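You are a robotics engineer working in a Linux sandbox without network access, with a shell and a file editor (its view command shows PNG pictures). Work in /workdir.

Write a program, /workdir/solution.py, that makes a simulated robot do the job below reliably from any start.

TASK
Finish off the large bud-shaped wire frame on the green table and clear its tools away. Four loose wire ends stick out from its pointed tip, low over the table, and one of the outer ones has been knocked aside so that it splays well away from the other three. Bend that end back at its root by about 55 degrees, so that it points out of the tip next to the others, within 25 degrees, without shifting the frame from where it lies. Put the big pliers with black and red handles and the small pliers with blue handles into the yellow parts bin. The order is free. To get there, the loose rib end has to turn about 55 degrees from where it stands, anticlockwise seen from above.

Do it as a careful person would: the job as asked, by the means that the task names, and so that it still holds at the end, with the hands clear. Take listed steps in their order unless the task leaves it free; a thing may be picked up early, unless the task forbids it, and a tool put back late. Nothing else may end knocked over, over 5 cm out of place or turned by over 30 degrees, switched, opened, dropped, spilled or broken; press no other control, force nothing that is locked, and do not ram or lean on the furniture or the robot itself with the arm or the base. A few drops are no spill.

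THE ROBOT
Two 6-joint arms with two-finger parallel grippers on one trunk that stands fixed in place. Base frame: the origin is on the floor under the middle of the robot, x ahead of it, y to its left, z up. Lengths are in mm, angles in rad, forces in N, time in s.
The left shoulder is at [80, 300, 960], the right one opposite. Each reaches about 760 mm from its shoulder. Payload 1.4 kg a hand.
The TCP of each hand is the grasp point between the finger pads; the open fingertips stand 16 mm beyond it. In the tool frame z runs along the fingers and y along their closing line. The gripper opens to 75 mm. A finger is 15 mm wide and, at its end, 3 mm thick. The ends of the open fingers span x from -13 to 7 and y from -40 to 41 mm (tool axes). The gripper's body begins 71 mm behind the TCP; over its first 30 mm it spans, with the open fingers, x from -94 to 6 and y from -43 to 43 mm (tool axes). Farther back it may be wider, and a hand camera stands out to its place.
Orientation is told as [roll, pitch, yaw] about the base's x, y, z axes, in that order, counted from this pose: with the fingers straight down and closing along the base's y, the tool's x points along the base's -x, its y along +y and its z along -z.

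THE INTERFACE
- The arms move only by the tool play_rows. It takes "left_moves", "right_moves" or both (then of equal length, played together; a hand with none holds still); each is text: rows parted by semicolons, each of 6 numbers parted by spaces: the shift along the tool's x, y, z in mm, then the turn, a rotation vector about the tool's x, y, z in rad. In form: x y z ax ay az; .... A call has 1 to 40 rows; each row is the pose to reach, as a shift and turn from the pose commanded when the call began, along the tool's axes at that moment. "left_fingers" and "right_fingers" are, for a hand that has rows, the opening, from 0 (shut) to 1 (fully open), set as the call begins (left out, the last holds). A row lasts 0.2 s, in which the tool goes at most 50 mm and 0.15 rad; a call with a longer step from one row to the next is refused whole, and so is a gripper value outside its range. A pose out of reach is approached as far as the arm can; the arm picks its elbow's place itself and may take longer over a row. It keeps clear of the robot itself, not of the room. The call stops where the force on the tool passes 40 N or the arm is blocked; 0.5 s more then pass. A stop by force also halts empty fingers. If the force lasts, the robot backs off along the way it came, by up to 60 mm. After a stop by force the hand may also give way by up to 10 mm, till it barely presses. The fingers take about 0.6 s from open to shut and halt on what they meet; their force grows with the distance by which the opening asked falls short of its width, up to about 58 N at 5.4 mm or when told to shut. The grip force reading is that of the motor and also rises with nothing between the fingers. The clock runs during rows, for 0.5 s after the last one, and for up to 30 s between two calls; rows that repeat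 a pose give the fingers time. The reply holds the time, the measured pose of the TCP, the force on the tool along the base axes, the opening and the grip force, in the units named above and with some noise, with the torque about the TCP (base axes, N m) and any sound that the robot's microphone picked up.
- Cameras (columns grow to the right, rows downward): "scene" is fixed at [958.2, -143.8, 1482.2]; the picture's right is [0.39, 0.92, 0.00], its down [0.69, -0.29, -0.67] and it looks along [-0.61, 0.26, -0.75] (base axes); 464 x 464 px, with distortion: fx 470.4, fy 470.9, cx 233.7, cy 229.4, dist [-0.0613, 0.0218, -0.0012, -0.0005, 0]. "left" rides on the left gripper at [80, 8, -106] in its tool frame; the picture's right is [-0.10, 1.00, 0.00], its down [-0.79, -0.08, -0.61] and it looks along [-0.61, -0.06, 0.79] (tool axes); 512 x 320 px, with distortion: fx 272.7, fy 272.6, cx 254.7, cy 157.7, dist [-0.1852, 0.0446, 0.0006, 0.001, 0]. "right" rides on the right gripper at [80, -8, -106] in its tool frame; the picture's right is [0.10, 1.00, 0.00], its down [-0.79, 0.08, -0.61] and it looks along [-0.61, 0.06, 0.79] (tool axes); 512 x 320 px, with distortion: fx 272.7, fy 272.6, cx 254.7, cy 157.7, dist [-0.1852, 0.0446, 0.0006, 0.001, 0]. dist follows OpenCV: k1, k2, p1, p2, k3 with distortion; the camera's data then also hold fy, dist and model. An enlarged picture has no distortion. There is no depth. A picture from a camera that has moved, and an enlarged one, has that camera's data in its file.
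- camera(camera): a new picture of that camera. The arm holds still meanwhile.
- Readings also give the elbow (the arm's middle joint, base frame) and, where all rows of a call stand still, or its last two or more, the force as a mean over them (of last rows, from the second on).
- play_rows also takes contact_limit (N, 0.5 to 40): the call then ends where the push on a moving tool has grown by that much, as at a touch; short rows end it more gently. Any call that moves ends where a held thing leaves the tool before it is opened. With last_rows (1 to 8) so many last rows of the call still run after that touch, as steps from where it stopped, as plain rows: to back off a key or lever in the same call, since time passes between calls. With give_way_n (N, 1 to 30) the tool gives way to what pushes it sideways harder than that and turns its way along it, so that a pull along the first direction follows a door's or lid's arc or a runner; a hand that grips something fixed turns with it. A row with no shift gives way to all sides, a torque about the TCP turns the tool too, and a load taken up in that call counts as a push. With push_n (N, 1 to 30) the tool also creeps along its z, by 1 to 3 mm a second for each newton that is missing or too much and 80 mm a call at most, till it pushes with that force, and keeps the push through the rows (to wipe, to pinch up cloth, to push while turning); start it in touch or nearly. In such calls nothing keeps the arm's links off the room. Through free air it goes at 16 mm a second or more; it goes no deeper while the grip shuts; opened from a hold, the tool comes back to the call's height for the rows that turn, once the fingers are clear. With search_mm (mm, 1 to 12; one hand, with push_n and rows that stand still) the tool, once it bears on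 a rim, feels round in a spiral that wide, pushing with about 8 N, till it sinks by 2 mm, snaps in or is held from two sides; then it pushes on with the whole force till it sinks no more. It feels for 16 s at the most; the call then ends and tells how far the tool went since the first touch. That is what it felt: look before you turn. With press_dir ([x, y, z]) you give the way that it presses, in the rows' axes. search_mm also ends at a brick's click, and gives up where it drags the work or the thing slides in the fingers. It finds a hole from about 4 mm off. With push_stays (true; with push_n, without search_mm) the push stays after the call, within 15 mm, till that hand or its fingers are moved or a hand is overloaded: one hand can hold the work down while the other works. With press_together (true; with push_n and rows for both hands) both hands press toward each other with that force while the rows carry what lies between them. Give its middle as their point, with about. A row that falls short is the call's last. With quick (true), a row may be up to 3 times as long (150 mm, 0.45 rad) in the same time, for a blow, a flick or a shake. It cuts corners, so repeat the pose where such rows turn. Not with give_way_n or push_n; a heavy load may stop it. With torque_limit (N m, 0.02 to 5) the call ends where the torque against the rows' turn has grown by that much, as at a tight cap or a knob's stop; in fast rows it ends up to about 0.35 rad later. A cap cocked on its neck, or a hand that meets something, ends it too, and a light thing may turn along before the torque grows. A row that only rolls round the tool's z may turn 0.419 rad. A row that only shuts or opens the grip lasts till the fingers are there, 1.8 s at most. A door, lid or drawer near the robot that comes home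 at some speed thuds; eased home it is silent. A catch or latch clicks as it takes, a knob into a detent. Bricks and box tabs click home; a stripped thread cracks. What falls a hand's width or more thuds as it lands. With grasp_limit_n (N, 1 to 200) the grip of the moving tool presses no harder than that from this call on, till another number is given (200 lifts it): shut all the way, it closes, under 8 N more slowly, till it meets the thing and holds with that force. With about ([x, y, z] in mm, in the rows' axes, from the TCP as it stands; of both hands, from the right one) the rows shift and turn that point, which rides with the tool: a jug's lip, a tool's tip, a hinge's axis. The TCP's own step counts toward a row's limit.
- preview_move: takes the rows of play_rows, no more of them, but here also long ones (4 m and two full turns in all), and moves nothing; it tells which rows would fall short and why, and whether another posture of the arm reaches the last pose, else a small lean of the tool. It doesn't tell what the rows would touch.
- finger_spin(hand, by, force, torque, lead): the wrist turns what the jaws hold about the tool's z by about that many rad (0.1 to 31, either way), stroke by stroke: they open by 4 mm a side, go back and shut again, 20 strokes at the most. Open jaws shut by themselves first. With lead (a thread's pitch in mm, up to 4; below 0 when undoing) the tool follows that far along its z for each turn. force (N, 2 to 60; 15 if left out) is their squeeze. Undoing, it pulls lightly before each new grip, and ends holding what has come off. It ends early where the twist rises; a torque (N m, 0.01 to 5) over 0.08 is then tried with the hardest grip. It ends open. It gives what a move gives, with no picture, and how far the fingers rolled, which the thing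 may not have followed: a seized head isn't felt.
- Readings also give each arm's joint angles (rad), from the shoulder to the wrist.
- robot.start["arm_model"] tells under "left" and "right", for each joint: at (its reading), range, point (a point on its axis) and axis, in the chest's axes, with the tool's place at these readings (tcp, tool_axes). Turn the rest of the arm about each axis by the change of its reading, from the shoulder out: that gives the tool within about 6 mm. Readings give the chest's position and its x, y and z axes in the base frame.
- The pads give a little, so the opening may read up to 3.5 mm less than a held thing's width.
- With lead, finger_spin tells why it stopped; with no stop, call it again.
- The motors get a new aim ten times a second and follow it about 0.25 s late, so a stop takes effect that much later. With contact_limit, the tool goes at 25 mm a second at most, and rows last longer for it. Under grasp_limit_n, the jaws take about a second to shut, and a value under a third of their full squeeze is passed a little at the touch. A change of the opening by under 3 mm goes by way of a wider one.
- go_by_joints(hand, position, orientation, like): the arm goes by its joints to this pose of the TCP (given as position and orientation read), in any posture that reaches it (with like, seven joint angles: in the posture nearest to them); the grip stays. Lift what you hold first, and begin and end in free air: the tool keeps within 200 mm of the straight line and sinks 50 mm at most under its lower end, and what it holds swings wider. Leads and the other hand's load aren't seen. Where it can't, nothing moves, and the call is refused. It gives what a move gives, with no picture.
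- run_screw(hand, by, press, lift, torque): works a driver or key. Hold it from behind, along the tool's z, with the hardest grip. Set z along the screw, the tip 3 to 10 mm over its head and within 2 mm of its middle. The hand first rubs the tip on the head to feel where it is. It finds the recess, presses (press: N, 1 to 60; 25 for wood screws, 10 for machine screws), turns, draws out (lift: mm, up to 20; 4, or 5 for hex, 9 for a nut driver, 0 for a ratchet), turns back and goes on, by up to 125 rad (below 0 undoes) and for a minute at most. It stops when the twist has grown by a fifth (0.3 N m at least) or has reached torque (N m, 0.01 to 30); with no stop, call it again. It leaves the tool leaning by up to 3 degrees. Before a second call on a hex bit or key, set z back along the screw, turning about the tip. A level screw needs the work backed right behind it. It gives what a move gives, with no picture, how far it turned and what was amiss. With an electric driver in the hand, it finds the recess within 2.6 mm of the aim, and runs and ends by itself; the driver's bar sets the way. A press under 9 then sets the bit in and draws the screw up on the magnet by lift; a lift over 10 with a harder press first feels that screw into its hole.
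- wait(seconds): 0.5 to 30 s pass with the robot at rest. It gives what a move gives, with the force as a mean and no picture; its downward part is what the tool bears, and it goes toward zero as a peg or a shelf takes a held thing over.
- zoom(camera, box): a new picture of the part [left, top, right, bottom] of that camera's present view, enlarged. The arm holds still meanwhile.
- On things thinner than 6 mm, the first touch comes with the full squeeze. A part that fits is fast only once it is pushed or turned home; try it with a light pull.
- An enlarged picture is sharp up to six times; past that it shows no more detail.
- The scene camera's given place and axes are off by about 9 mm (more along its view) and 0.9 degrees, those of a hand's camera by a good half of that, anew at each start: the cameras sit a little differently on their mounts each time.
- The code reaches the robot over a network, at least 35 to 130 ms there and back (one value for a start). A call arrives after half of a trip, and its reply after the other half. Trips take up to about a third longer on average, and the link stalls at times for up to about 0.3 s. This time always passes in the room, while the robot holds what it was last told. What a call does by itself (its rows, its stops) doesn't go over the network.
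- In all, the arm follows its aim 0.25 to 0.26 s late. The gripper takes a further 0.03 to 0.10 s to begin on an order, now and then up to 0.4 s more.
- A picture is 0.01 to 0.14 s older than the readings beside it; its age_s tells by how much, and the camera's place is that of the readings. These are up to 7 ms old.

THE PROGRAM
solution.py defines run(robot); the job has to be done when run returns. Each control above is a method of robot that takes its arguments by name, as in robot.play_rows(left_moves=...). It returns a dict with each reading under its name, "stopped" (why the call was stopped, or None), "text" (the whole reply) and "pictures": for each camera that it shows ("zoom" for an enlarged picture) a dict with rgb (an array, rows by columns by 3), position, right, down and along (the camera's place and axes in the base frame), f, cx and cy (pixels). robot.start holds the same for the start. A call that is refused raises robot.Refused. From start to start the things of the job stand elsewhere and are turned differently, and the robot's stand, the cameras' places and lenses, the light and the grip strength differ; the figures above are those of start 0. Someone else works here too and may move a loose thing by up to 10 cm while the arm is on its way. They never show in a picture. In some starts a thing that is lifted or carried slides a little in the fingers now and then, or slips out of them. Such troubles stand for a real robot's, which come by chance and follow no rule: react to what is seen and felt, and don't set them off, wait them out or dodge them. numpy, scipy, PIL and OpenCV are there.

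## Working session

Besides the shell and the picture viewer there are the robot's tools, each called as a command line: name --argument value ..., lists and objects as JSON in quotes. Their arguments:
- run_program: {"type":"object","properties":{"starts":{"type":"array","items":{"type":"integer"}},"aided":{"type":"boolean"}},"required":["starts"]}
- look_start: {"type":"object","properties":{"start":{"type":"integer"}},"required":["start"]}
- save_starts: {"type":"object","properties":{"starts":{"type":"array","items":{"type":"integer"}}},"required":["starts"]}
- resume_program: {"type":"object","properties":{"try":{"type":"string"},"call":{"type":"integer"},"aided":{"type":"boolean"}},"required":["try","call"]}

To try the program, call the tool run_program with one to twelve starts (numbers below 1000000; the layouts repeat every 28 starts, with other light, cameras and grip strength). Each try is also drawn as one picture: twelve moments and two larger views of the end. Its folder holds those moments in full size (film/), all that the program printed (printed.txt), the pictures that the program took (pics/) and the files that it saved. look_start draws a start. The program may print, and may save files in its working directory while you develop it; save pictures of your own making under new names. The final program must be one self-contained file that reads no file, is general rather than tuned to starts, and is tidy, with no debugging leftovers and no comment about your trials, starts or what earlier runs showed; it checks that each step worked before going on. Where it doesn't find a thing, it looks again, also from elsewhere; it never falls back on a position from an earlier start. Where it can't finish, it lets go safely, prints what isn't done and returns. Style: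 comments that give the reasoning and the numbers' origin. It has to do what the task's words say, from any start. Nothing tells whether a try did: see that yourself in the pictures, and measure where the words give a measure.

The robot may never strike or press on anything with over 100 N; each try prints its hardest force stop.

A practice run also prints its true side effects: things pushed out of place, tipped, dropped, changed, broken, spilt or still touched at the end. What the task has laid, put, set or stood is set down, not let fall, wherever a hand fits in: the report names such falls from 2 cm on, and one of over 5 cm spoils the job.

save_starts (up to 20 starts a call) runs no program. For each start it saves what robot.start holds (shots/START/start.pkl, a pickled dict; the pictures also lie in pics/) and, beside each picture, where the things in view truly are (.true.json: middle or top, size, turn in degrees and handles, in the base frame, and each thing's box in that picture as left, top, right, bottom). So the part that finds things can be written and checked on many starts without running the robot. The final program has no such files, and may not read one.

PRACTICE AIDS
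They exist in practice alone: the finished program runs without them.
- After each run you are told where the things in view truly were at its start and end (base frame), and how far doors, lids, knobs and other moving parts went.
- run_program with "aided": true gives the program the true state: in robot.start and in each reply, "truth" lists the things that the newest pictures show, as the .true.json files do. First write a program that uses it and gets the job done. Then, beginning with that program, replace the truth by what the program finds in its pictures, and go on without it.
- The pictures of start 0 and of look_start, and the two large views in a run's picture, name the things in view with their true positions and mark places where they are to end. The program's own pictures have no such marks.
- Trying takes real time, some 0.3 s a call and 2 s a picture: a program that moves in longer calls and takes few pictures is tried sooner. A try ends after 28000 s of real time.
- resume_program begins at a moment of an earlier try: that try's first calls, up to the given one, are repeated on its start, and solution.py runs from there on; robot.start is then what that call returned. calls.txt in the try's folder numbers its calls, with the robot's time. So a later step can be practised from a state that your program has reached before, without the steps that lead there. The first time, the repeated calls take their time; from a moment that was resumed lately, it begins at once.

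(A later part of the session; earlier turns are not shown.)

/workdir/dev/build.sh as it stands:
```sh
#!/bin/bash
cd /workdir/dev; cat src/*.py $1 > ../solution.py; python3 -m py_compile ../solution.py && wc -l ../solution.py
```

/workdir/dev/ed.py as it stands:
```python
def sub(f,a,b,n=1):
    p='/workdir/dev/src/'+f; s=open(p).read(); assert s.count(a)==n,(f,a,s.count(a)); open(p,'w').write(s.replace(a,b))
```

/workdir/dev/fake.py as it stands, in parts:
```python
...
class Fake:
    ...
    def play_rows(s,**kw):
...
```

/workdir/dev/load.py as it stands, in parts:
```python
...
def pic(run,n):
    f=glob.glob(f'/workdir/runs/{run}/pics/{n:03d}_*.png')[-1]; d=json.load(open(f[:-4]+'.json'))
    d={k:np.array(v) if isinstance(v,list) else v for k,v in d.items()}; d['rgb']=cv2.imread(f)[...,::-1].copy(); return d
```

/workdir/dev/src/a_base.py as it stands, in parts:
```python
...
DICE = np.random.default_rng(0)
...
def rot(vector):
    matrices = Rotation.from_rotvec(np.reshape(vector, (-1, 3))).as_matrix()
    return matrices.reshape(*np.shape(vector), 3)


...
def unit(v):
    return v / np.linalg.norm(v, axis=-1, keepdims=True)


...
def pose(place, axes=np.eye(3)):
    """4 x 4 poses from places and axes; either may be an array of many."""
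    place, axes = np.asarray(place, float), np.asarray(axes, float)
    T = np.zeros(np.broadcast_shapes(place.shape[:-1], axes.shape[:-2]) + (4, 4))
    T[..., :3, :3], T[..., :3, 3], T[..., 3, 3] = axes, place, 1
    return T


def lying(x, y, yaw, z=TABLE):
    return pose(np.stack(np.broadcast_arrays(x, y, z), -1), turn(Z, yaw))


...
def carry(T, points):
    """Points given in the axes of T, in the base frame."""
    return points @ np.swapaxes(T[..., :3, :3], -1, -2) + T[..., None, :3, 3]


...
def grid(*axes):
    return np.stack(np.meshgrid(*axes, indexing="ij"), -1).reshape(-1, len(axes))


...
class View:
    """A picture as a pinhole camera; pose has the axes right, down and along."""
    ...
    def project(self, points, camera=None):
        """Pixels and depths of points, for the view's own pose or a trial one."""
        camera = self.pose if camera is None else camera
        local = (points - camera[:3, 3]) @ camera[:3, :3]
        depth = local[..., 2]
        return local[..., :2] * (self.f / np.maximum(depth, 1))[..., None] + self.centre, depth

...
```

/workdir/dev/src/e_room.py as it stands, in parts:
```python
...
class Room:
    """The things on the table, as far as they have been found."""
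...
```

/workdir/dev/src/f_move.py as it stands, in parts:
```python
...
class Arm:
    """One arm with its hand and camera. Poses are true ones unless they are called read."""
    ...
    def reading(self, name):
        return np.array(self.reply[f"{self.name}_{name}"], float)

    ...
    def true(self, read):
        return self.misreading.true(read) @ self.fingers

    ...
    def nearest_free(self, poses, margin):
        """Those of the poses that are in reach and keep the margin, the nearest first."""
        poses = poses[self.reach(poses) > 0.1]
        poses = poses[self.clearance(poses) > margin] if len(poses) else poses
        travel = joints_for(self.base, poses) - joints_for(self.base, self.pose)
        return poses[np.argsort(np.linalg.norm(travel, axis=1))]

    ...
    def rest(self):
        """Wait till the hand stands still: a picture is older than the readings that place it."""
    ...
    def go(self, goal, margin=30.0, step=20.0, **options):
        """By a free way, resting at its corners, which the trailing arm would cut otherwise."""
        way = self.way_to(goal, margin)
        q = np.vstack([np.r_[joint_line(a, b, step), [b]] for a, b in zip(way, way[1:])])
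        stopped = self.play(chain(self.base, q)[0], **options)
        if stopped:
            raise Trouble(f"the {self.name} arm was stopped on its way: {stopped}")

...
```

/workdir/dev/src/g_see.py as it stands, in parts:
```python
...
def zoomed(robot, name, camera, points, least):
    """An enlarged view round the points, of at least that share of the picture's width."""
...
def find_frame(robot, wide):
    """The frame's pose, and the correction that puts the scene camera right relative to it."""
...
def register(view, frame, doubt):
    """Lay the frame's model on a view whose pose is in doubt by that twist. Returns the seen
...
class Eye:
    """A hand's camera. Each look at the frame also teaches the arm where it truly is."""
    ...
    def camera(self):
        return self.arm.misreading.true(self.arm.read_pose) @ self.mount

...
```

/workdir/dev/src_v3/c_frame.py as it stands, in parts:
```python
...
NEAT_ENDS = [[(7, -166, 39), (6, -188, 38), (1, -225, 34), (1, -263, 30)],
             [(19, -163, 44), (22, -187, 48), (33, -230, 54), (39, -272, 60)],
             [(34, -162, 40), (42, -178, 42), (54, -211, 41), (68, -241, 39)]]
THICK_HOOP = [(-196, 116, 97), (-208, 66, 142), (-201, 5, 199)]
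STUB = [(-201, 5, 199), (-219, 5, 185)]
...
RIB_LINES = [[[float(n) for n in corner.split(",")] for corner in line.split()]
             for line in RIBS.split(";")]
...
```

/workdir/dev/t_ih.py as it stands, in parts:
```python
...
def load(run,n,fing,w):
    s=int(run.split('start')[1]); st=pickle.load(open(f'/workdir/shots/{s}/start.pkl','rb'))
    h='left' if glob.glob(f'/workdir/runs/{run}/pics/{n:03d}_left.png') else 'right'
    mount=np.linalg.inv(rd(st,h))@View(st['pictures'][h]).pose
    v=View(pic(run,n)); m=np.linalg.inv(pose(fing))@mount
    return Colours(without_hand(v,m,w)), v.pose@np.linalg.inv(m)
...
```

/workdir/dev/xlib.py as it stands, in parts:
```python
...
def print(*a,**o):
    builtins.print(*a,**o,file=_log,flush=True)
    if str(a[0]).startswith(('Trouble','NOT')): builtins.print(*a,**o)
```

View /workdir/viz/a.png

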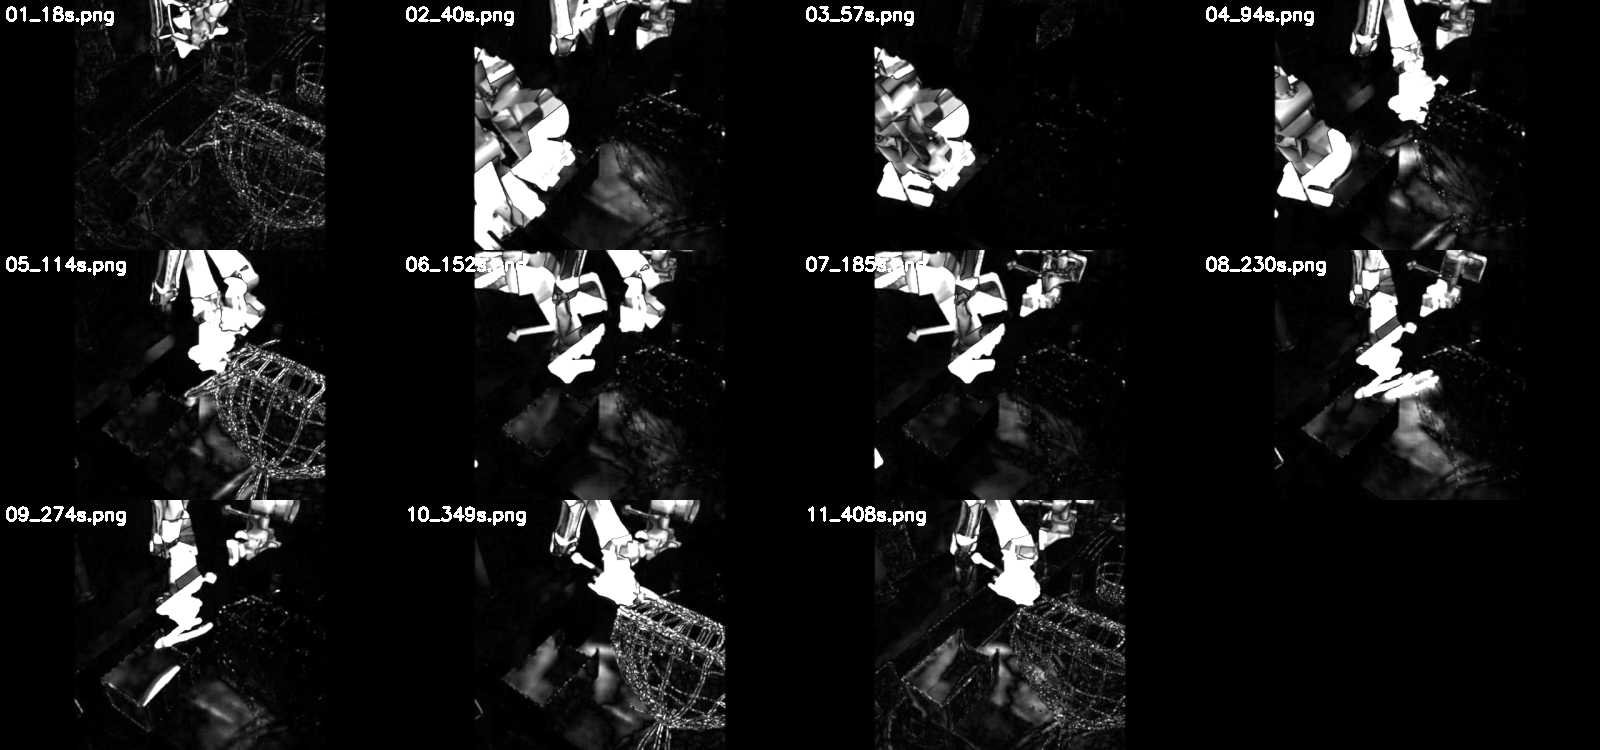

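```bash
cd /workdir; rm viz/a.png; python3 - <<'E'
import cv2, numpy as np, glob
fs=sorted(glob.glob('runs/030_start27/film/*.png'))
t=[cv2.resize(cv2.imread(fs[k])[:,120:520],None,fx=1.6,fy=1.6,interpolation=cv2.INTER_CUBIC) for k in (4,5,10)]
cv2.imwrite('viz/a.png',np.hstack(t))
E
sed -n '1,200p' runs/030_start27/moves.txt | python3 -c "
import sys
for l in sys.stdin:
    m=eval(l)
    if 80<m[1]<125 or 315<m[1]<360: print(m[0][0],m[1],m[2],[round(x,2) for x in m[3]],[round(x,2) for x in m[4]],[round(x) for x in m[7]],[round(x) for x in m[8]],(m[9] or '')[:30])
"
```

```text
l 81.4 3 [0.12, 0.49, 1.49, 1.35, -0.15, -0.06] [0.12, 0.49, 1.49, 1.35, -0.15, -0.06] [0, 0, 0] [-2, 0, 1] 
l 88.5 29 [0.12, 0.49, 1.49, 1.35, -0.15, -0.06] [-0.29, 0.28, 2.14, 0.71, -0.05, 1.55] [2, 0, 1] [-2, 2, 0] 
l 92.8 10 [-0.29, 0.28, 2.14, 0.7, -0.06, 1.55] [-0.33, 0.36, 2.23, 0.53, -0.05, 1.55] [0, 1, 1] [0, 0, 2] 
l 96.7 8 [-0.33, 0.36, 2.24, 0.52, -0.05, 1.55] [-0.33, 0.44, 2.26, 0.42, -0.05, 1.5] [-1, 1, 0] [0, 1, 1] 
l 97.9 3 [-0.33, 0.45, 2.26, 0.42, -0.05, 1.5] [-0.33, 0.47, 2.26, 0.39, -0.05, 1.51] [-1, 0, 0] [0, 0, 1] 
l 99.1 3 [-0.33, 0.47, 2.26, 0.39, -0.05, 1.5] [-0.33, 0.49, 2.27, 0.36, -0.05, 1.51] [2, -1, 2] [0, 0, 2] 
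l 100.3 3 [-0.33, 0.5, 2.27, 0.36, -0.05, 1.5] [-0.33, 0.53, 2.27, 0.33, -0.05, 1.51] [2, 0, -1] [-4, 1, 2] 
l 101.5 3 [-0.33, 0.52, 2.27, 0.34, -0.05, 1.51] [-0.33, 0.55, 2.27, 0.31, -0.05, 1.51] [-1, 1, -4] [-3, 1, 7] 
l 102.7 3 [-0.33, 0.53, 2.27, 0.32, -0.05, 1.5] [-0.33, 0.56, 2.27, 0.29, -0.05, 1.51] [-1, 0, -6] [-6, 2, 14] 
l 104.1 3 [-0.33, 0.54, 2.26, 0.32, -0.05, 1.5] [-0.33, 0.54, 2.26, 0.32, -0.05, 1.5] [1, -1, 0] [-6, 1, 14] 
l 106.5 7 [-0.33, 0.54, 2.26, 0.32, -0.05, 1.5] [-0.33, 0.38, 2.23, 0.51, -0.05, 1.5] [0, 1, 13] [0, 0, 0] stopped in row 7 (left hand): 
l 107.9 3 [-0.33, 0.42, 2.24, 0.46, -0.05, 1.5] [-0.33, 0.42, 2.24, 0.46, -0.05, 1.5] [0, 0, 0] [0, 1, 0] 
l 108.9 2 [-0.33, 0.42, 2.24, 0.46, -0.05, 1.5] [-0.33, 0.42, 2.24, 0.46, -0.05, 1.5] [0, 0, 0] [-1, 0, 0] 
l 119.8 23 [-0.33, 0.42, 2.24, 0.46, -0.05, 1.5] [0.37, 0.28, 1.41, 1.44, -0.03, -0.06] [1, 1, 0] [-1, -2, -1] 
l 321.9 17 [0.49, 0.53, 1.96, 0.59, -0.05, 0.45] [0.16, 0.41, 2.06, 0.3, 0.71, 0.33] [2, 1, 2] [-1, -1, -3] 
l 356.7 53 [0.16, 0.41, 2.06, 0.31, 0.69, 0.32] [-0.94, 0.84, 1.03, 1.22, 0.05, 0.52] [-2, -3, 6] [-3, 5, -3] 
l 357.9 3 [-0.94, 0.84, 1.05, 1.2, 0.07, 0.52] [-0.94, 0.84, 1.03, 1.22, 0.05, 0.52] [0, 1, 1] [0, -1, -3] 
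```

View /workdir/viz/a.png

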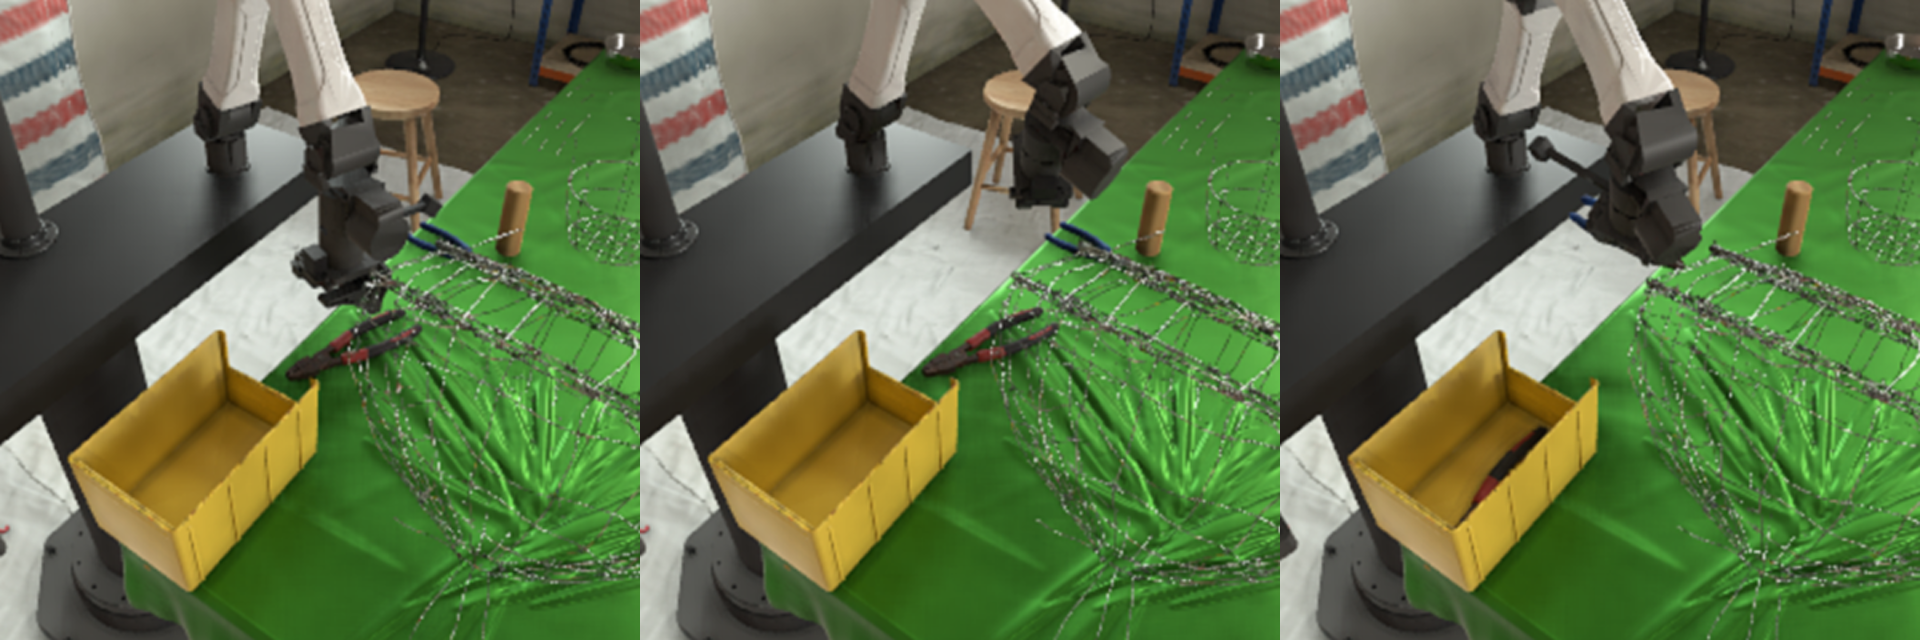

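```bash
cd /workdir; cat dev/load.py; cat dev/mont.py; ls runs/030_start27/pics | tr '\n' ' '; python3 -c "
import json;d=json.load(open('shots/27/pics/000_scene.true.json')) if __import__('os').path.exists('shots/27/pics/000_scene.true.json') else None
print(json.dumps(d)[:3000])"; ls shots | head -40 | tr '\n' ' '
```

```text
import pickle,json,time,sys,glob
exec(''.join(open(f).read() for f in sorted(glob.glob('/workdir/dev/src/*.py'))))
np.set_printoptions(suppress=True,precision=2,linewidth=160)
def rd(r,h): return pose(r[h+'_position'],Rotation.from_euler('xyz',r[h+'_orientation']).as_matrix()@np.diag([-1.,1,-1]))
def truth(s):
    T={}
    for f in('scene','left','right'):
        for t in json.load(open(f'/workdir/shots/{s}/pics/000_{f}.true.json'))['things']: T[t['name']]=t
    return T
_ff=frame_field(); frame_field=lambda:_ff
def layout(s):
    T={}
    for k in(s%28,s%28+28):
        if k<32: T.update(truth(k))
    if 'large wire frame' in T: C=np.array(T['large wire frame']['centre'][:2])
    elif 'thick wooden mandrel' in T: C=np.array(T['thick wooden mandrel']['centre'][:2])-[-196,396]
    else: C=np.array({2:(706,134),7:(732,126),12:(684,84),15:(732,96),22:(648,150),23:(666,144),10:(683,34)}[s%28],float)
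    r=Room(); r.frame=lying(*C,0)
    if 'parts bin' in T: b=T['parts bin']; r.bin=lying(*b['centre'][:2],np.radians(b['yaw']))
    r.mandrel=lying(*(C+[-196,396]),0)
    for n,p in {'combination pliers':Pliers('big',1,'red',-5),'small blue pliers':Pliers('blue',.8,'blue',-110)}.items():
        if n in T: p.pose=lying(*T[n]['centre'][:2],np.radians(T[n]['yaw']),720+p.rest)@pose([0,12.5*p.scale,0])
        r.pliers.append(p)
    return r,T,C
def pic(run,n):
    f=glob.glob(f'/workdir/runs/{run}/pics/{n:03d}_*.png')[-1]; d=json.load(open(f[:-4]+'.json'))
    d={k:np.array(v) if isinstance(v,list) else v for k,v in d.items()}; d['rgb']=cv2.imread(f)[...,::-1].copy(); return d
import sys,cv2,numpy as np,glob
d=sys.argv[1]; cols=int(sys.argv[2]); k=float(sys.argv[3]); ims=[]
for n in sys.argv[4:]:
    f=glob.glob(f'{d}/{n}*')[0] if n.endswith('g') else glob.glob(f'{d}/pics/{int(n):03d}_*.png')[0]
    im=cv2.imread(f); im=cv2.resize(im,(int(512*k),int(320*k))) if im.shape[1]>im.shape[0] else cv2.copyMakeBorder(cv2.resize(im,(int(320*k),)*2),0,0,0,int(512*k)-int(320*k),0)
    cv2.putText(im,n,(3,14),0,.5,(255,255,0)); ims.append(im)
while len(ims)%cols: ims.append(ims[0]*0)
cv2.imwrite('/workdir/viz/a.png',np.vstack([np.hstack(ims[i:i+cols]) for i in range(0,len(ims),cols)]))
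000_left.json 000_left.png 000_right.json 000_right.png 000_scene.json 000_scene.png 001_scene.json 001_scene.png 002_zoom.json 002_zoom.png 006_zoom.json 006_zoom.png 008_zoom.json 008_zoom.png 011_zoom.json 011_zoom.png 015_zoom.json 015_zoom.png 019_zoom.json 019_zoom.png 024_zoom.json 024_zoom.png 027_zoom.json 027_zoom.png 029_zoom.json 029_zoom.png 033_zoom.json 033_zoom.png 038_zoom.json 038_zoom.png 041_right.json 041_right.png 046_zoom.json 046_zoom.png 048_left.json 048_left.png 055_left.json 055_left.png 059_left.json 059_left.png 067_left.json 067_left.png 077_scene.json 077_scene.png 078_zoom.json 078_zoom.png 082_zoom.json 082_zoom.png 085_zoom.json 085_zoom.png 090_zoom.json 090_zoom.png 094_zoom.json 094_zoom.png 099_zoom.json 099_zoom.png 101_right.json 101_right.png 106_zoom.json 106_zoom.png 108_left.json 108_left.png 114_left.json 114_left.png 118_left.json 118_left.png 130_left.json 130_left.png 135_left.json 135_left.png 136_left.json 136_left.png 143_left.json 143_left.png 144_left.json 144_left.png 162_left.json 162_left.png 167_left.json 167_left.png 173_zoom.json 173_zoom.png 175_left.json 175_left.png 180_left.json 180_left.png 183_left.json 183_left.png 191_left.json 191_left.png 196_left.json 196_left.png 197_left.json 197_left.png 201_left.json 201_left.png 202_left.json 202_left.png 209_left.json 209_left.png 210_left.json 210_left.png 225_left.json 225_left.png 231_left.json 231_left.png {"time_s": 0.0, "things": [{"name": "combination pliers", "centre": [355.0, 196.0, 728.0], "size": [210.0, 48.0, 19.0], "yaw": -112.0, "tilt": 0, "foot_top_z": [719.0, 738.0], "box": [209, 224, 294, 276]}, {"name": "scrap tray", "top": [352.0, -90.0, 724.0], "size": [136.0, 221.0], "yaw": -180.0}, {"name": "small blue pliers", "centre": [373.0, 463.0, 727.0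], "size": [168.0, 39.0, 15.0], "yaw": -3.0, "tilt": 0, "foot_top_z": [719.0, 734.0], "box": [293, 169, 357, 190]}, {"name": "parts bin", "centre": [352.0, -90.0, 782.0], "size": [150.0, 235.0, 125.0], "yaw": -180.0, "tilt": 0, "foot_top_z": [720.0, 845.0], "handles": [[352.0, 24.0, 785.0]], "box": [68, 239, 230, 429]}, {"name": "raised wire end middle", "centre": [528.0, 192.0, 977.0], "moves": "turns", "axis": [-0.67, 0.61, 0.41], "pivot": [518.0, 186.0, 971.0], "now": 0.0, "shut_open": [0.0, 178.0], "box": [344, 172, 361, 179]}, {"name": "raised wire end tip", "centre": [547.0, 207.0, 987.0], "moves": "turns", "axis": [-0.22, -0.7, 0.68], "pivot": [537.0, 200.0, 982.0], "now": -0.0, "shut_open": [0.0, 178.0], "box": [361, 166, 378, 173]}, {"name": "pliers handle", "centre": [384.0, 199.0, 728.0], "moves": "turns", "axis": [0.0, 0.0, -1.0], "pivot": [344.0, 145.0, 728.0], "now": 1.0, "shut_open": [0.0, 32.0], "box": [207, 235, 306, 275]}, {"name": "loose rib end tip", "centre": [639.0, -110.0, 752.0], "moves": "turns", "axis": [-0.85, 0.09, -0.52], "pivot": [639.0, -91.0, 754.0], "now": -0.0, "shut_open": [0.0, 178.0], "box": [296, 440, 310, 466]}, {"name": "loose rib end tip", "centre": [674.0, -117.0, 777.0], "moves": "turns", "axis": [-0.98, -0.19, -0.07], "pivot": [671.0, -96.0, 774.0], "now": -0.0, "shut_open": [0.0, 178.0], "box": [324, 449, 332, 468]}, {"name": "loose rib end middle", "centre": [641.0, -73.0, 756.0], "moves": "turns", "axis": [-0.52, -0.03, 0.85], "pivot": [644.0, -54.0, 758.0], "now": -0.0, "shut_open": [0.0, 178.0], "box": [310, 420, 328, 441]}, {"name": "loose rib end middle", "centre": [666.0, -75.0, 771.0], "moves": "turns", "axis": [-0.09, 0.11, 0.99], "pivot": [660.0, -53.0, 768.0], "now": -0.0, "shut_open": [0.0, 178.0], "box": [331, 422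, 339, 449]}, {"name": "loose rib end middle", "centre": [686.0, -60.0, 761.0], "moves": "turns", "axis": [0.49, 0.14, 0.86], "pivot": [680.0, -44.0, 762.0], "now": 0.0, "shut_open": [0.0, 178.0], "box": [350, 427, 355, 451]}, {"name": "red lamp cord", "centre": [98.0, -499.0, 1093.0], "corners": [[-345.0, -646.0, 2170.0], [580.0, -339.0, 36.0], [580.0, -339.0, 36.0], [-345.0, -646.0, 2170.0]], "top_z": 2170.0}, {"name": "pliers handle", "centre": [365.0, 489.0, 726.0], "moves": "turns", "axis": [0.0, 0.0, -1.0], "pivot": [414.0, 468.0, 727.0], "now": 6.0, "shut_open": [0.0, 32.0], "box": [304, 161, 360, 198]}, {"name": "large wire frame", "centre": [638.0, 134.0, 870.0], "size": [439.0, 385.0, 301.0], "yaw": -180.0, "tilt": 0, "foot_top_z": [719.0, 1020.0], "box": [252, 170, 472, 424]}, {"name": "thick wooden mandrel", "centre"
0 1 10 11 12 13 14 15 16 17 18 19 2 20 21 22 23 24 25 26 27 28 29 3 30 31 4 5 6 7 8 9 
```

```bash
cd /workdir/dev; cat > t_ov.py <<'E'
from load import *
class R:
    def __init__(s,z): s.z=z; s.start={'pictures':{'scene':pic(RUN,1)}}
    def zoom(s,**k): return {'pictures':{'zoom':s.z}}
RUN='030_start27'
frame,corr=find_frame(R(pic(RUN,2)),pic(RUN,1))
P=np.vstack([*RIB_LINES,THICK_HOOP]); H=ConvexHull(P)
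def draw(v,cam):
    im=v.rgb[...,::-1].copy()
    px=v.project(carry(frame,P),cam)[0]
    cv2.polylines(im,[cv2.convexHull(px.astype(np.int32))],True,(0,0,255),1)
    for l in [*NEAT_ENDS,STUB,THICK_HOOP]:
        cv2.polylines(im,[v.project(carry(frame,np.array(l,float)),cam)[0].astype(np.int32)],False,(255,0,255),1)
    return im
ims=[]
for n in (6,15,46,173):
    v=View(pic(RUN,n)); r=register(v,frame,np.array([.04]*3+[12]*3))
    if r: ims.append(cv2.resize(draw(v,r[1]),(800,500)))
v=View(pic(RUN,2)); print(v.rgb.shape)
while len(ims)<4: ims.append(ims[0]*0)
cv2.imwrite('../viz/a.png',np.vstack([np.hstack(ims[:2]),np.hstack(ims[2:4])]))
for p in [(-120,52,251),(-101,66,262),(-81,80,272)]: print(p,(H.equations[:,:3]@p+H.equations[:,3]).max())
E
rm ../viz/a.png; OMP_NUM_THREADS=1 timeout 300 python3 t_ov.py
```

```text
scene share 0.46
reg 0.17 [4, -4, -4, -6, 3, -21] reg 0.45 [4, 0, -7, 17, 9, -10] reg 0.38 [1, 0, -7, 23, 3, -9] reg 0.36 [1, 1, -8, 16, 5, -6] (464, 464, 3)
(-120, 52, 251) 15.276639952109747
(-101, 66, 262) 29.28400705556976
(-81, 80, 272) 44.244564033411336
```

View /workdir/viz/a.png

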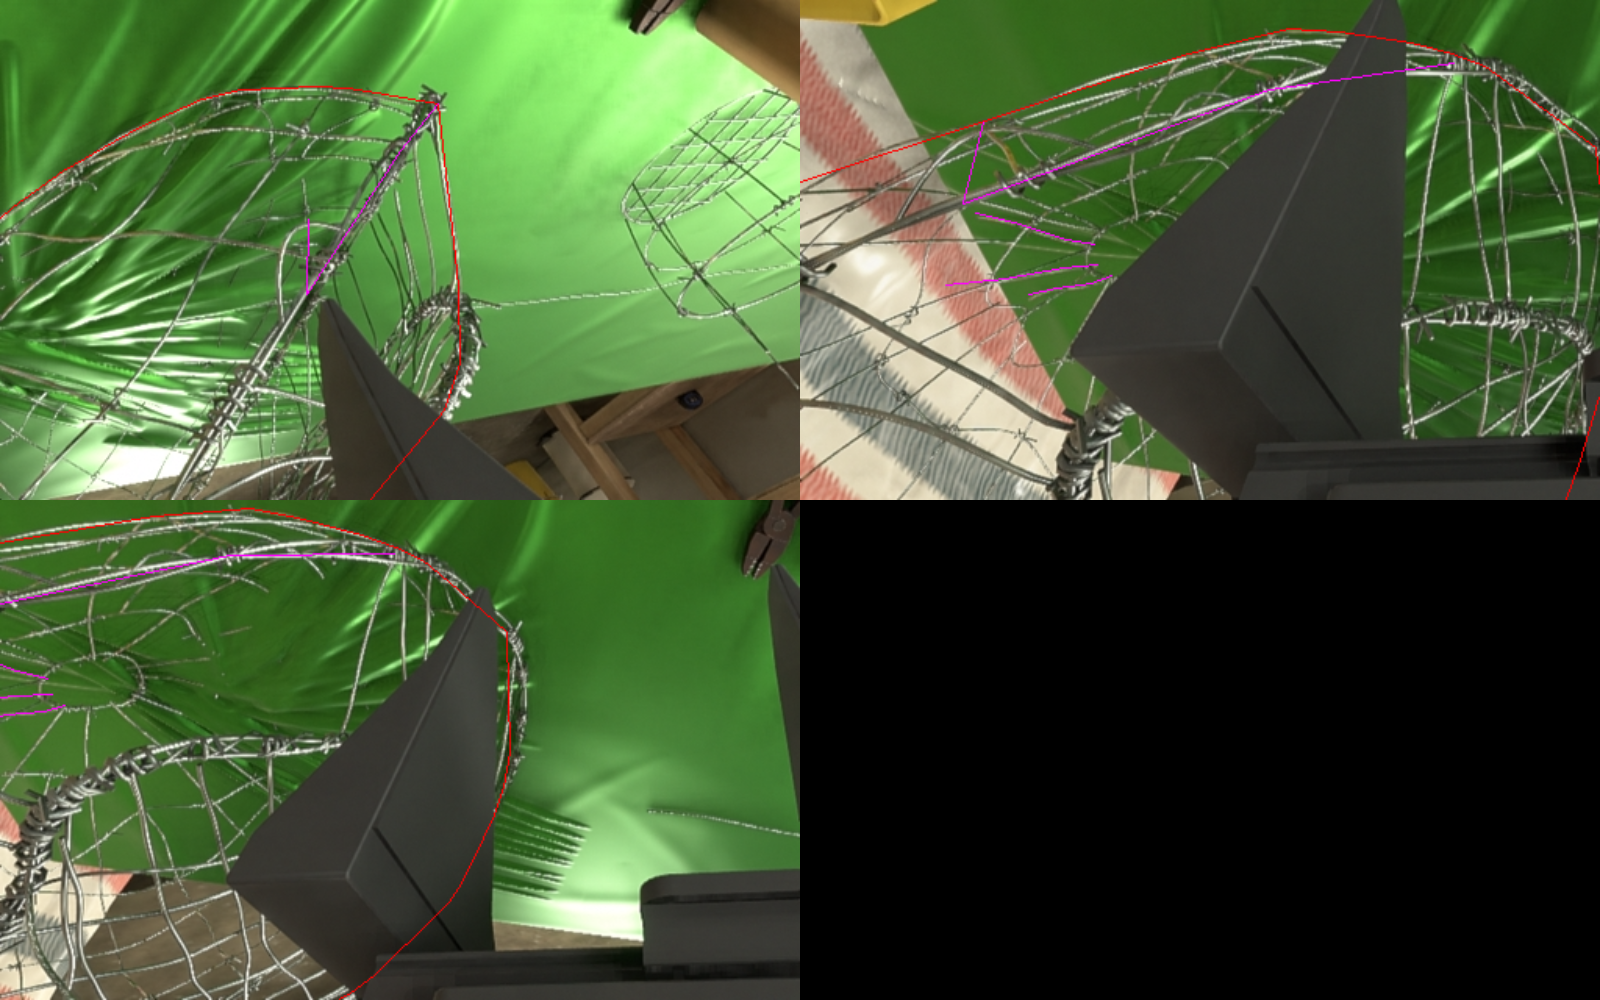

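```bash
cd /workdir/dev; cat > t_ov.py <<'E'
from load import *
class R:
    def __init__(s,z): s.z=z; s.start={'pictures':{'scene':pic(RUN,1)}}
    def zoom(s,**k): return {'pictures':{'zoom':s.z}}
RUN='030_start27'
frame,corr=find_frame(R(pic(RUN,2)),pic(RUN,1))
P=np.vstack([*RIB_LINES,THICK_HOOP]); H=ConvexHull(P)
def draw(v,cam,k=2.2):
    im=cv2.resize(v.rgb[...,::-1].copy(),None,fx=k,fy=k,interpolation=cv2.INTER_CUBIC)
    px=(v.project(carry(frame,P),cam)[0]+.5)*k
    cv2.polylines(im,[cv2.convexHull(px.astype(np.int32))],True,(0,0,255),1)
    for l in [*NEAT_ENDS,STUB,THICK_HOOP]:
        cv2.polylines(im,[((v.project(carry(frame,np.array(l,float)),cam)[0]+.5)*k).astype(np.int32)],False,(255,0,255),1)
    for l in RIB_LINES:
        cv2.polylines(im,[((v.project(carry(frame,np.array(l,float)),cam)[0]+.5)*k).astype(np.int32)],False,(0,255,255),1)
    return im
v=View(pic(RUN,2))
cv2.imwrite('../viz/a.png',draw(v,corr@v.pose))
E
rm ../viz/a.png; OMP_NUM_THREADS=1 timeout 300 python3 t_ov.py
```

```text
scene share 0.46
```

View /workdir/viz/a.png

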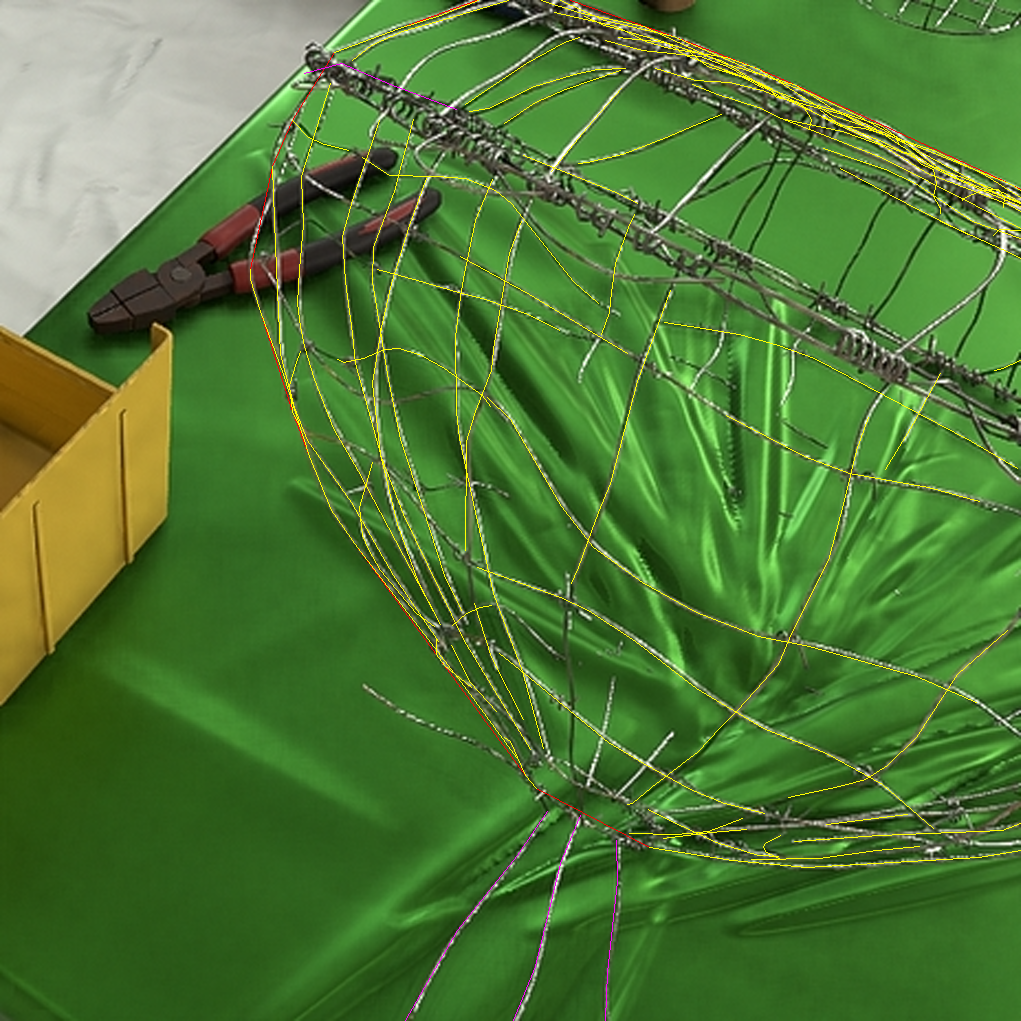

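```bash
cd /workdir/dev; python3 - <<'E'
from ed import sub
sub('xlib.py',"""    return r
Arm.play=_p""","""    import traceback
    for t in self.reply.get('truth',[]):
        if t['name'] in('large wire frame','parts bin','thick wooden mandrel','raised wire end tip'):
            v=(*t['centre'],t.get('yaw'))
            if _was.get(t['name'],v)!=v: print('\\nMOVED',t['name'],_was[t['name']],v,self.reply['time_s'],[f.name for f in traceback.extract_stack()[-5:-1]])
            _was[t['name']]=v
    return r
_was={}
Arm.play=_p""")
E
cat > /workdir/solution.py <<'E'
def run(robot):
    def show(r):
        print(r['time_s'],[(t['name'],t['centre'],t.get('yaw')) for t in r.get('truth',[]) if t['name'] in('large wire frame','combination pliers','raised wire end tip')])
    show(robot.start)
    show(robot.camera(camera='scene'))
    robot.zoom(camera='scene',box=[180,60,380,260])
    show(robot.play_rows(left_moves='0 0 -10 0 0 0; 0 0 -20 0 0 0; 0 0 -30 0 0 0',left_fingers=0.5))
E
```

```text
Traceback (most recent call last):
  File "<stdin>", line 2, in <module>
  File "/workdir/dev/ed.py", line 2, in sub
    p='/workdir/dev/src/'+f; s=open(p).read(); assert s.count(a)==n,(f,a,s.count(a)); open(p,'w').write(s.replace(a,b))
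                               ~~~~^^^
FileNotFoundError: [Errno 2] No such file or directory: '/workdir/dev/src/xlib.py'
```

resume_program --try "030_start27" --call 54 --aided true

```text
start 27: the program crashed; ended at 104 s after 1 calls; force stops 0; side effects: bud frame is still touched; pliers is still touched; picture: runs/031_start27/film.png
truly, at the start (base frame, mm): combination pliers middle [355.0, 196.0, 728.0], turned -112.0 degrees; scrap tray top [352.0, -90.0, 724.0], turned -180.0 degrees; small blue pliers middle [373.0, 463.0, 727.0], turned -3.0 degrees; parts bin middle [352.0, -90.0, 782.0], turned -180.0 degrees; raised wire end middle middle [528.0, 192.0, 977.0], turned to 0.0 degrees (shut 0.0, open 178.0); raised wire end tip middle [547.0, 207.0, 987.0], turned to -0.0 degrees (shut 0.0, open 178.0); pliers handle middle [384.0, 199.0, 728.0], turned to 1.0 degrees (shut 0.0, open 32.0); loose rib end tip middle [639.0, -110.0, 752.0], turned to -0.0 degrees (shut 0.0, open 178.0); loose rib end tip middle [674.0, -117.0, 777.0], turned to -0.0 degrees (shut 0.0, open 178.0); loose rib end middle middle [641.0, -73.0, 756.0], turned to -0.0 degrees (shut 0.0, open 178.0); loose rib end middle middle [666.0, -75.0, 771.0], turned to -0.0 degrees (shut 0.0, open 178.0); loose rib end middle middle [686.0, -60.0, 761.0], turned to 0.0 degrees (shut 0.0, open 178.0); red lamp cord middle [98.0, -499.0, 1093.0]; pliers handle middle [365.0, 489.0, 726.0], turned to 6.0 degrees (shut 0.0, open 32.0); large wire frame middle [638.0, 134.0, 870.0], turned -180.0 degrees; thick wooden mandrel middle [442.0, 530.0, 780.0], turned -180.0 degrees
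truly, at the end (base frame, mm): combination pliers middle [355.0, 196.0, 728.0], turned -112.0 degrees; scrap tray top [352.0, -90.0, 724.0], turned -180.0 degrees; small blue pliers middle [373.0, 463.0, 727.0], turned -3.0 degrees; pliers handle middle [384.0, 199.0, 728.0], turned to 0.9 degrees (shut 0.0, open 32.0); pliers handle middle [365.0, 489.0, 726.0], turned to 6.0 degrees (shut 0.0, open 32.0); raised wire end middle middle [531.0, 191.0, 977.0], turned to 0.0 degrees (shut 0.0, open 178.0); red lamp cord middle [98.0, -499.0, 1093.0]; thick wooden mandrel middle [442.0, 530.0, 780.0], turned -180.0 degrees; raised wire end tip middle [550.0, 206.0, 987.0], turned to -0.0 degrees (shut 0.0, open 178.0); large wire frame middle [642.0, 133.0, 870.0], turned -180.0 degrees; parts bin middle [352.0, -90.0, 782.0], turned -180.0 degrees; loose rib end middle middle [645.0, -73.0, 756.0], turned to -0.0 degrees (shut 0.0, open 178.0); loose rib end middle middle [670.0, -75.0, 771.0], turned to -0.0 degrees (shut 0.0, open 178.0); loose rib end middle middle [690.0, -61.0, 761.0], turned to 0.0 degrees (shut 0.0, open 178.0)
truly, parts that move: raised wire end middle turns from 0 (shut) to 178 (open) degrees: 0 at the start, 0 to 0 on the way, 0 at the end; raised wire end tip turns from 0 (shut) to 178 (open) degrees: -0 at the start, -0 to -0 on the way, -0 at the end; pliers handle turns from 0 (shut) to 32 (open) degrees: 1 at the start, 0.9 to 1 on the way, 0.9 at the end; loose rib end tip turns from 0 (shut) to 178 (open) degrees: -0 at the start, -0 to -0 on the way, -0 at the end; loose rib end tip turns from 0 (shut) to 178 (open) degrees: -0 at the start, -0 to -0 on the way, -0 at the end; loose rib end middle turns from 0 (shut) to 178 (open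) degrees: -0 at the start, -0 to -0 on the way, -0 at the end; loose rib end middle turns from 0 (shut) to 178 (open) degrees: -0 at the start, -0 to -0 on the way, -0 at the end; loose rib end middle turns from 0 (shut) to 178 (open) degrees: 0 at the start, 0 to 0 on the way, 0 at the end
104.1 [('combination pliers', [355.0, 196.0, 728.0], -112.0), ('raised wire end tip', [550.0, 206.0, 987.0], None), ('large wire frame', [642.0, 133.0, 870.0], -180.0)]
Traceback (most recent call last):
  File "solution.py", line 5, in run
    show(robot.camera(camera='scene'))
    ~~~~^^^^^^^^^^^^^^^^^^^^^^^^^^^^^^
  File "solution.py", line 3, in show
    print(r['time_s'],[(t['name'],t['centre'],t.get('yaw')) for t in r.get('truth',[]) if t['name'] in('large wire frame','combination pliers','raised wire end tip')])
          ~^^^^^^^^^^
KeyError: 'time_s'
```

```bash
cd /workdir; ls runs/031_start27 runs/031_start27/film runs/031_start27/pics; python3 -c "
import cv2;print(cv2.imread('runs/031_start27/film.png').shape)"
```

```text
runs/031_start27:
calls.txt
film
film.png
pics
printed.txt
solution.py

runs/031_start27/film:
00_0s.png
01_13s.png
02_24s.png
03_29s.png
04_40s.png
05_46s.png
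06_57s.png
07_64s.png
08_89s.png
09_94s.png
10_104s.png
11_104s.png

runs/031_start27/pics:
070_scene.json
070_scene.png
(1000, 1280, 3)
```

View /workdir/runs/031_start27/film.png

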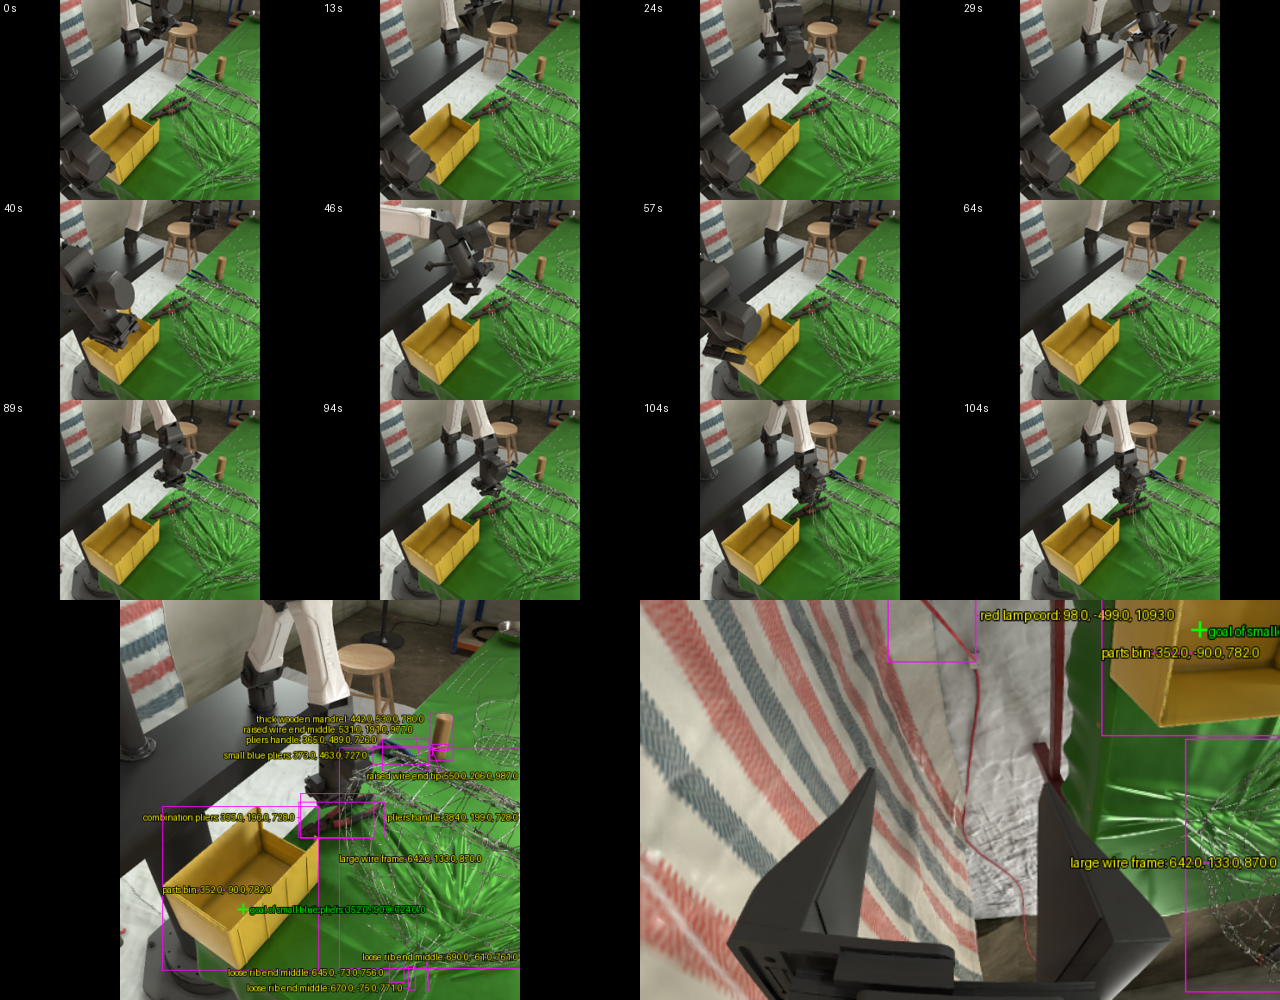

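```bash
cd /workdir/dev; python3 - <<'E'
from ed import sub
sub('../xlib.py',"""    return r
Arm.play=_p""","""    import traceback
    for t in self.reply.get('truth',[]):
        if t['name'] in('large wire frame','parts bin','thick wooden mandrel','raised wire end tip'):
            v=(*t['centre'],t.get('yaw') and t['yaw']%360)
            if _was.get(t['name'],v)!=v: print('\\nMOVED',t['name'],_was[t['name']],v,self.reply['time_s'],[f.name for f in traceback.extract_stack()[-5:-1]])
            _was[t['name']]=v
    return r
_was={}
Arm.play=_p""")
E
cat > x11.py <<'E'
def run(robot):
    import pickle
    robot.start['pictures']={n:robot.camera(camera=n)['pictures'][n] for n in('left','right','scene')}
    robot.zoom(camera='scene',box=[200,60,380,240])
    room=Room(); room.frame=lying(642,133,0); room.bin=lying(352,-90,np.pi)
    L,R=[Eye(Arm(robot,n,room)) for n in('left','right')]
    out=[L.arm.read_pose,L.arm.reading('joint angles')]
    target=np.array([400,190,900.])
    arm=R.arm
    for cam in (430,-170,980),(330,-130,1000),(500,-130,1130):
        cam=np.array(cam,float); n=20000
        along=unit(target-cam+DICE.normal(0,25,(n,3))-[0,0,70]); right=unit(np.cross(along,Z))
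        axes=rot(along*DICE.normal(0,.5,(n,1)))@np.stack([right,np.cross(along,right),along],-1)
        T=arm.nearest_free(pose(cam+DICE.normal(0,15,(n,3)),axes)@np.linalg.inv(R.mount),25)
        print(len(T))
        if len(T):
            arm.go(T[0],25); arm.rest()
            robot.camera(camera='right')
            zoomed(robot,'right',R.camera,target+110*grid([-1,1],[0],[-1,1]),.4)
    pickle.dump(out,open('left.pkl','wb'))
E
./build.sh x11.py
```

```text
2142 ../solution.py
```

resume_program --try "030_start27" --call 54 --aided false

```text
start 27: the program ran to its end; ended at 136 s after 20 calls; force stops 0; side effects: bud frame is still touched; pliers is still touched; picture: runs/032_start27/film.png
truly, at the start (base frame, mm): combination pliers middle [355.0, 196.0, 728.0], turned -112.0 degrees; scrap tray top [352.0, -90.0, 724.0], turned -180.0 degrees; small blue pliers middle [373.0, 463.0, 727.0], turned -3.0 degrees; parts bin middle [352.0, -90.0, 782.0], turned -180.0 degrees; raised wire end middle middle [528.0, 192.0, 977.0], turned to 0.0 degrees (shut 0.0, open 178.0); raised wire end tip middle [547.0, 207.0, 987.0], turned to -0.0 degrees (shut 0.0, open 178.0); pliers handle middle [384.0, 199.0, 728.0], turned to 1.0 degrees (shut 0.0, open 32.0); loose rib end tip middle [639.0, -110.0, 752.0], turned to -0.0 degrees (shut 0.0, open 178.0); loose rib end tip middle [674.0, -117.0, 777.0], turned to -0.0 degrees (shut 0.0, open 178.0); loose rib end middle middle [641.0, -73.0, 756.0], turned to -0.0 degrees (shut 0.0, open 178.0); loose rib end middle middle [666.0, -75.0, 771.0], turned to -0.0 degrees (shut 0.0, open 178.0); loose rib end middle middle [686.0, -60.0, 761.0], turned to 0.0 degrees (shut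 0.0, open 178.0); red lamp cord middle [98.0, -499.0, 1093.0]; pliers handle middle [365.0, 489.0, 726.0], turned to 6.0 degrees (shut 0.0, open 32.0); large wire frame middle [638.0, 134.0, 870.0], turned -180.0 degrees; thick wooden mandrel middle [442.0, 530.0, 780.0], turned -180.0 degrees
truly, at the end (base frame, mm): combination pliers middle [355.0, 196.0, 728.0], turned -112.0 degrees; small blue pliers middle [373.0, 463.0, 727.0], turned -3.0 degrees; pliers handle middle [384.0, 199.0, 728.0], turned to 0.8 degrees (shut 0.0, open 32.0); straight wire end tip middle [529.0, 301.0, 869.0], turned to -0.0 degrees (shut 0.0, open 178.0); pliers handle middle [365.0, 489.0, 726.0], turned to 6.0 degrees (shut 0.0, open 32.0); raised wire end middle [516.0, 182.0, 966.0], turned to -0.0 degrees (shut 0.0, open 178.0); raised wire end middle middle [531.0, 191.0, 977.0], turned to 0.0 degrees (shut 0.0, open 178.0); parts bin middle [352.0, -90.0, 782.0], turned -180.0 degrees; loose rib end tip middle [583.0, -40.0, 782.0], turned to -0.0 degrees (shut 0.0, open 178.0); raised wire end tip middle [550.0, 206.0, 987.0], turned to -0.0 degrees (shut 0.0, open 178.0); thick wooden mandrel middle [442.0, 530.0, 780.0], turned -180.0 degrees; large wire frame middle [642.0, 133.0, 870.0], turned -180.0 degrees; loose rib end middle middle [646.0, -73.0, 756.0], turned to -0.0 degrees (shut 0.0, open 178.0); short hooked wire end middle middle [718.0, 140.0, 988.0], turned to 0.0 degrees (shut 0.0, open 178.0); loose rib end middle middle [671.0, -75.0, 771.0], turned to -0.0 degrees (shut 0.0, open 178.0); loose rib end tip middle [644.0, -111.0, 752.0], turned to -0.0 degrees (shut 0.0, open 178.0)
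truly, parts that move: raised wire end middle turns from 0 (shut) to 178 (open) degrees: 0 at the start, 0 to 0 on the way, 0 at the end; raised wire end tip turns from 0 (shut) to 178 (open) degrees: -0 at the start, -0 to -0 on the way, -0 at the end; pliers handle turns from 0 (shut) to 32 (open) degrees: 1 at the start, 0.8 to 1 on the way, 0.8 at the end; loose rib end tip turns from 0 (shut) to 178 (open) degrees: -0 at the start, -0 to -0 on the way, -0 at the end; loose rib end tip turns from 0 (shut) to 178 (open) degrees: -0 at the start, -0 to -0 on the way, -0 at the end; loose rib end middle turns from 0 (shut) to 178 (open) degrees: -0 at the start, -0 to -0 on the way, -0 at the end; loose rib end middle turns from 0 (shut) to 178 (open) degrees: -0 at the start, -0 to -0 on the way, -0 at the end; loose rib end middle turns from 0 (shut) to 178 (open) degrees: 0 at the start, 0 to 0 on the way, 0 at the end
42
112
182
```

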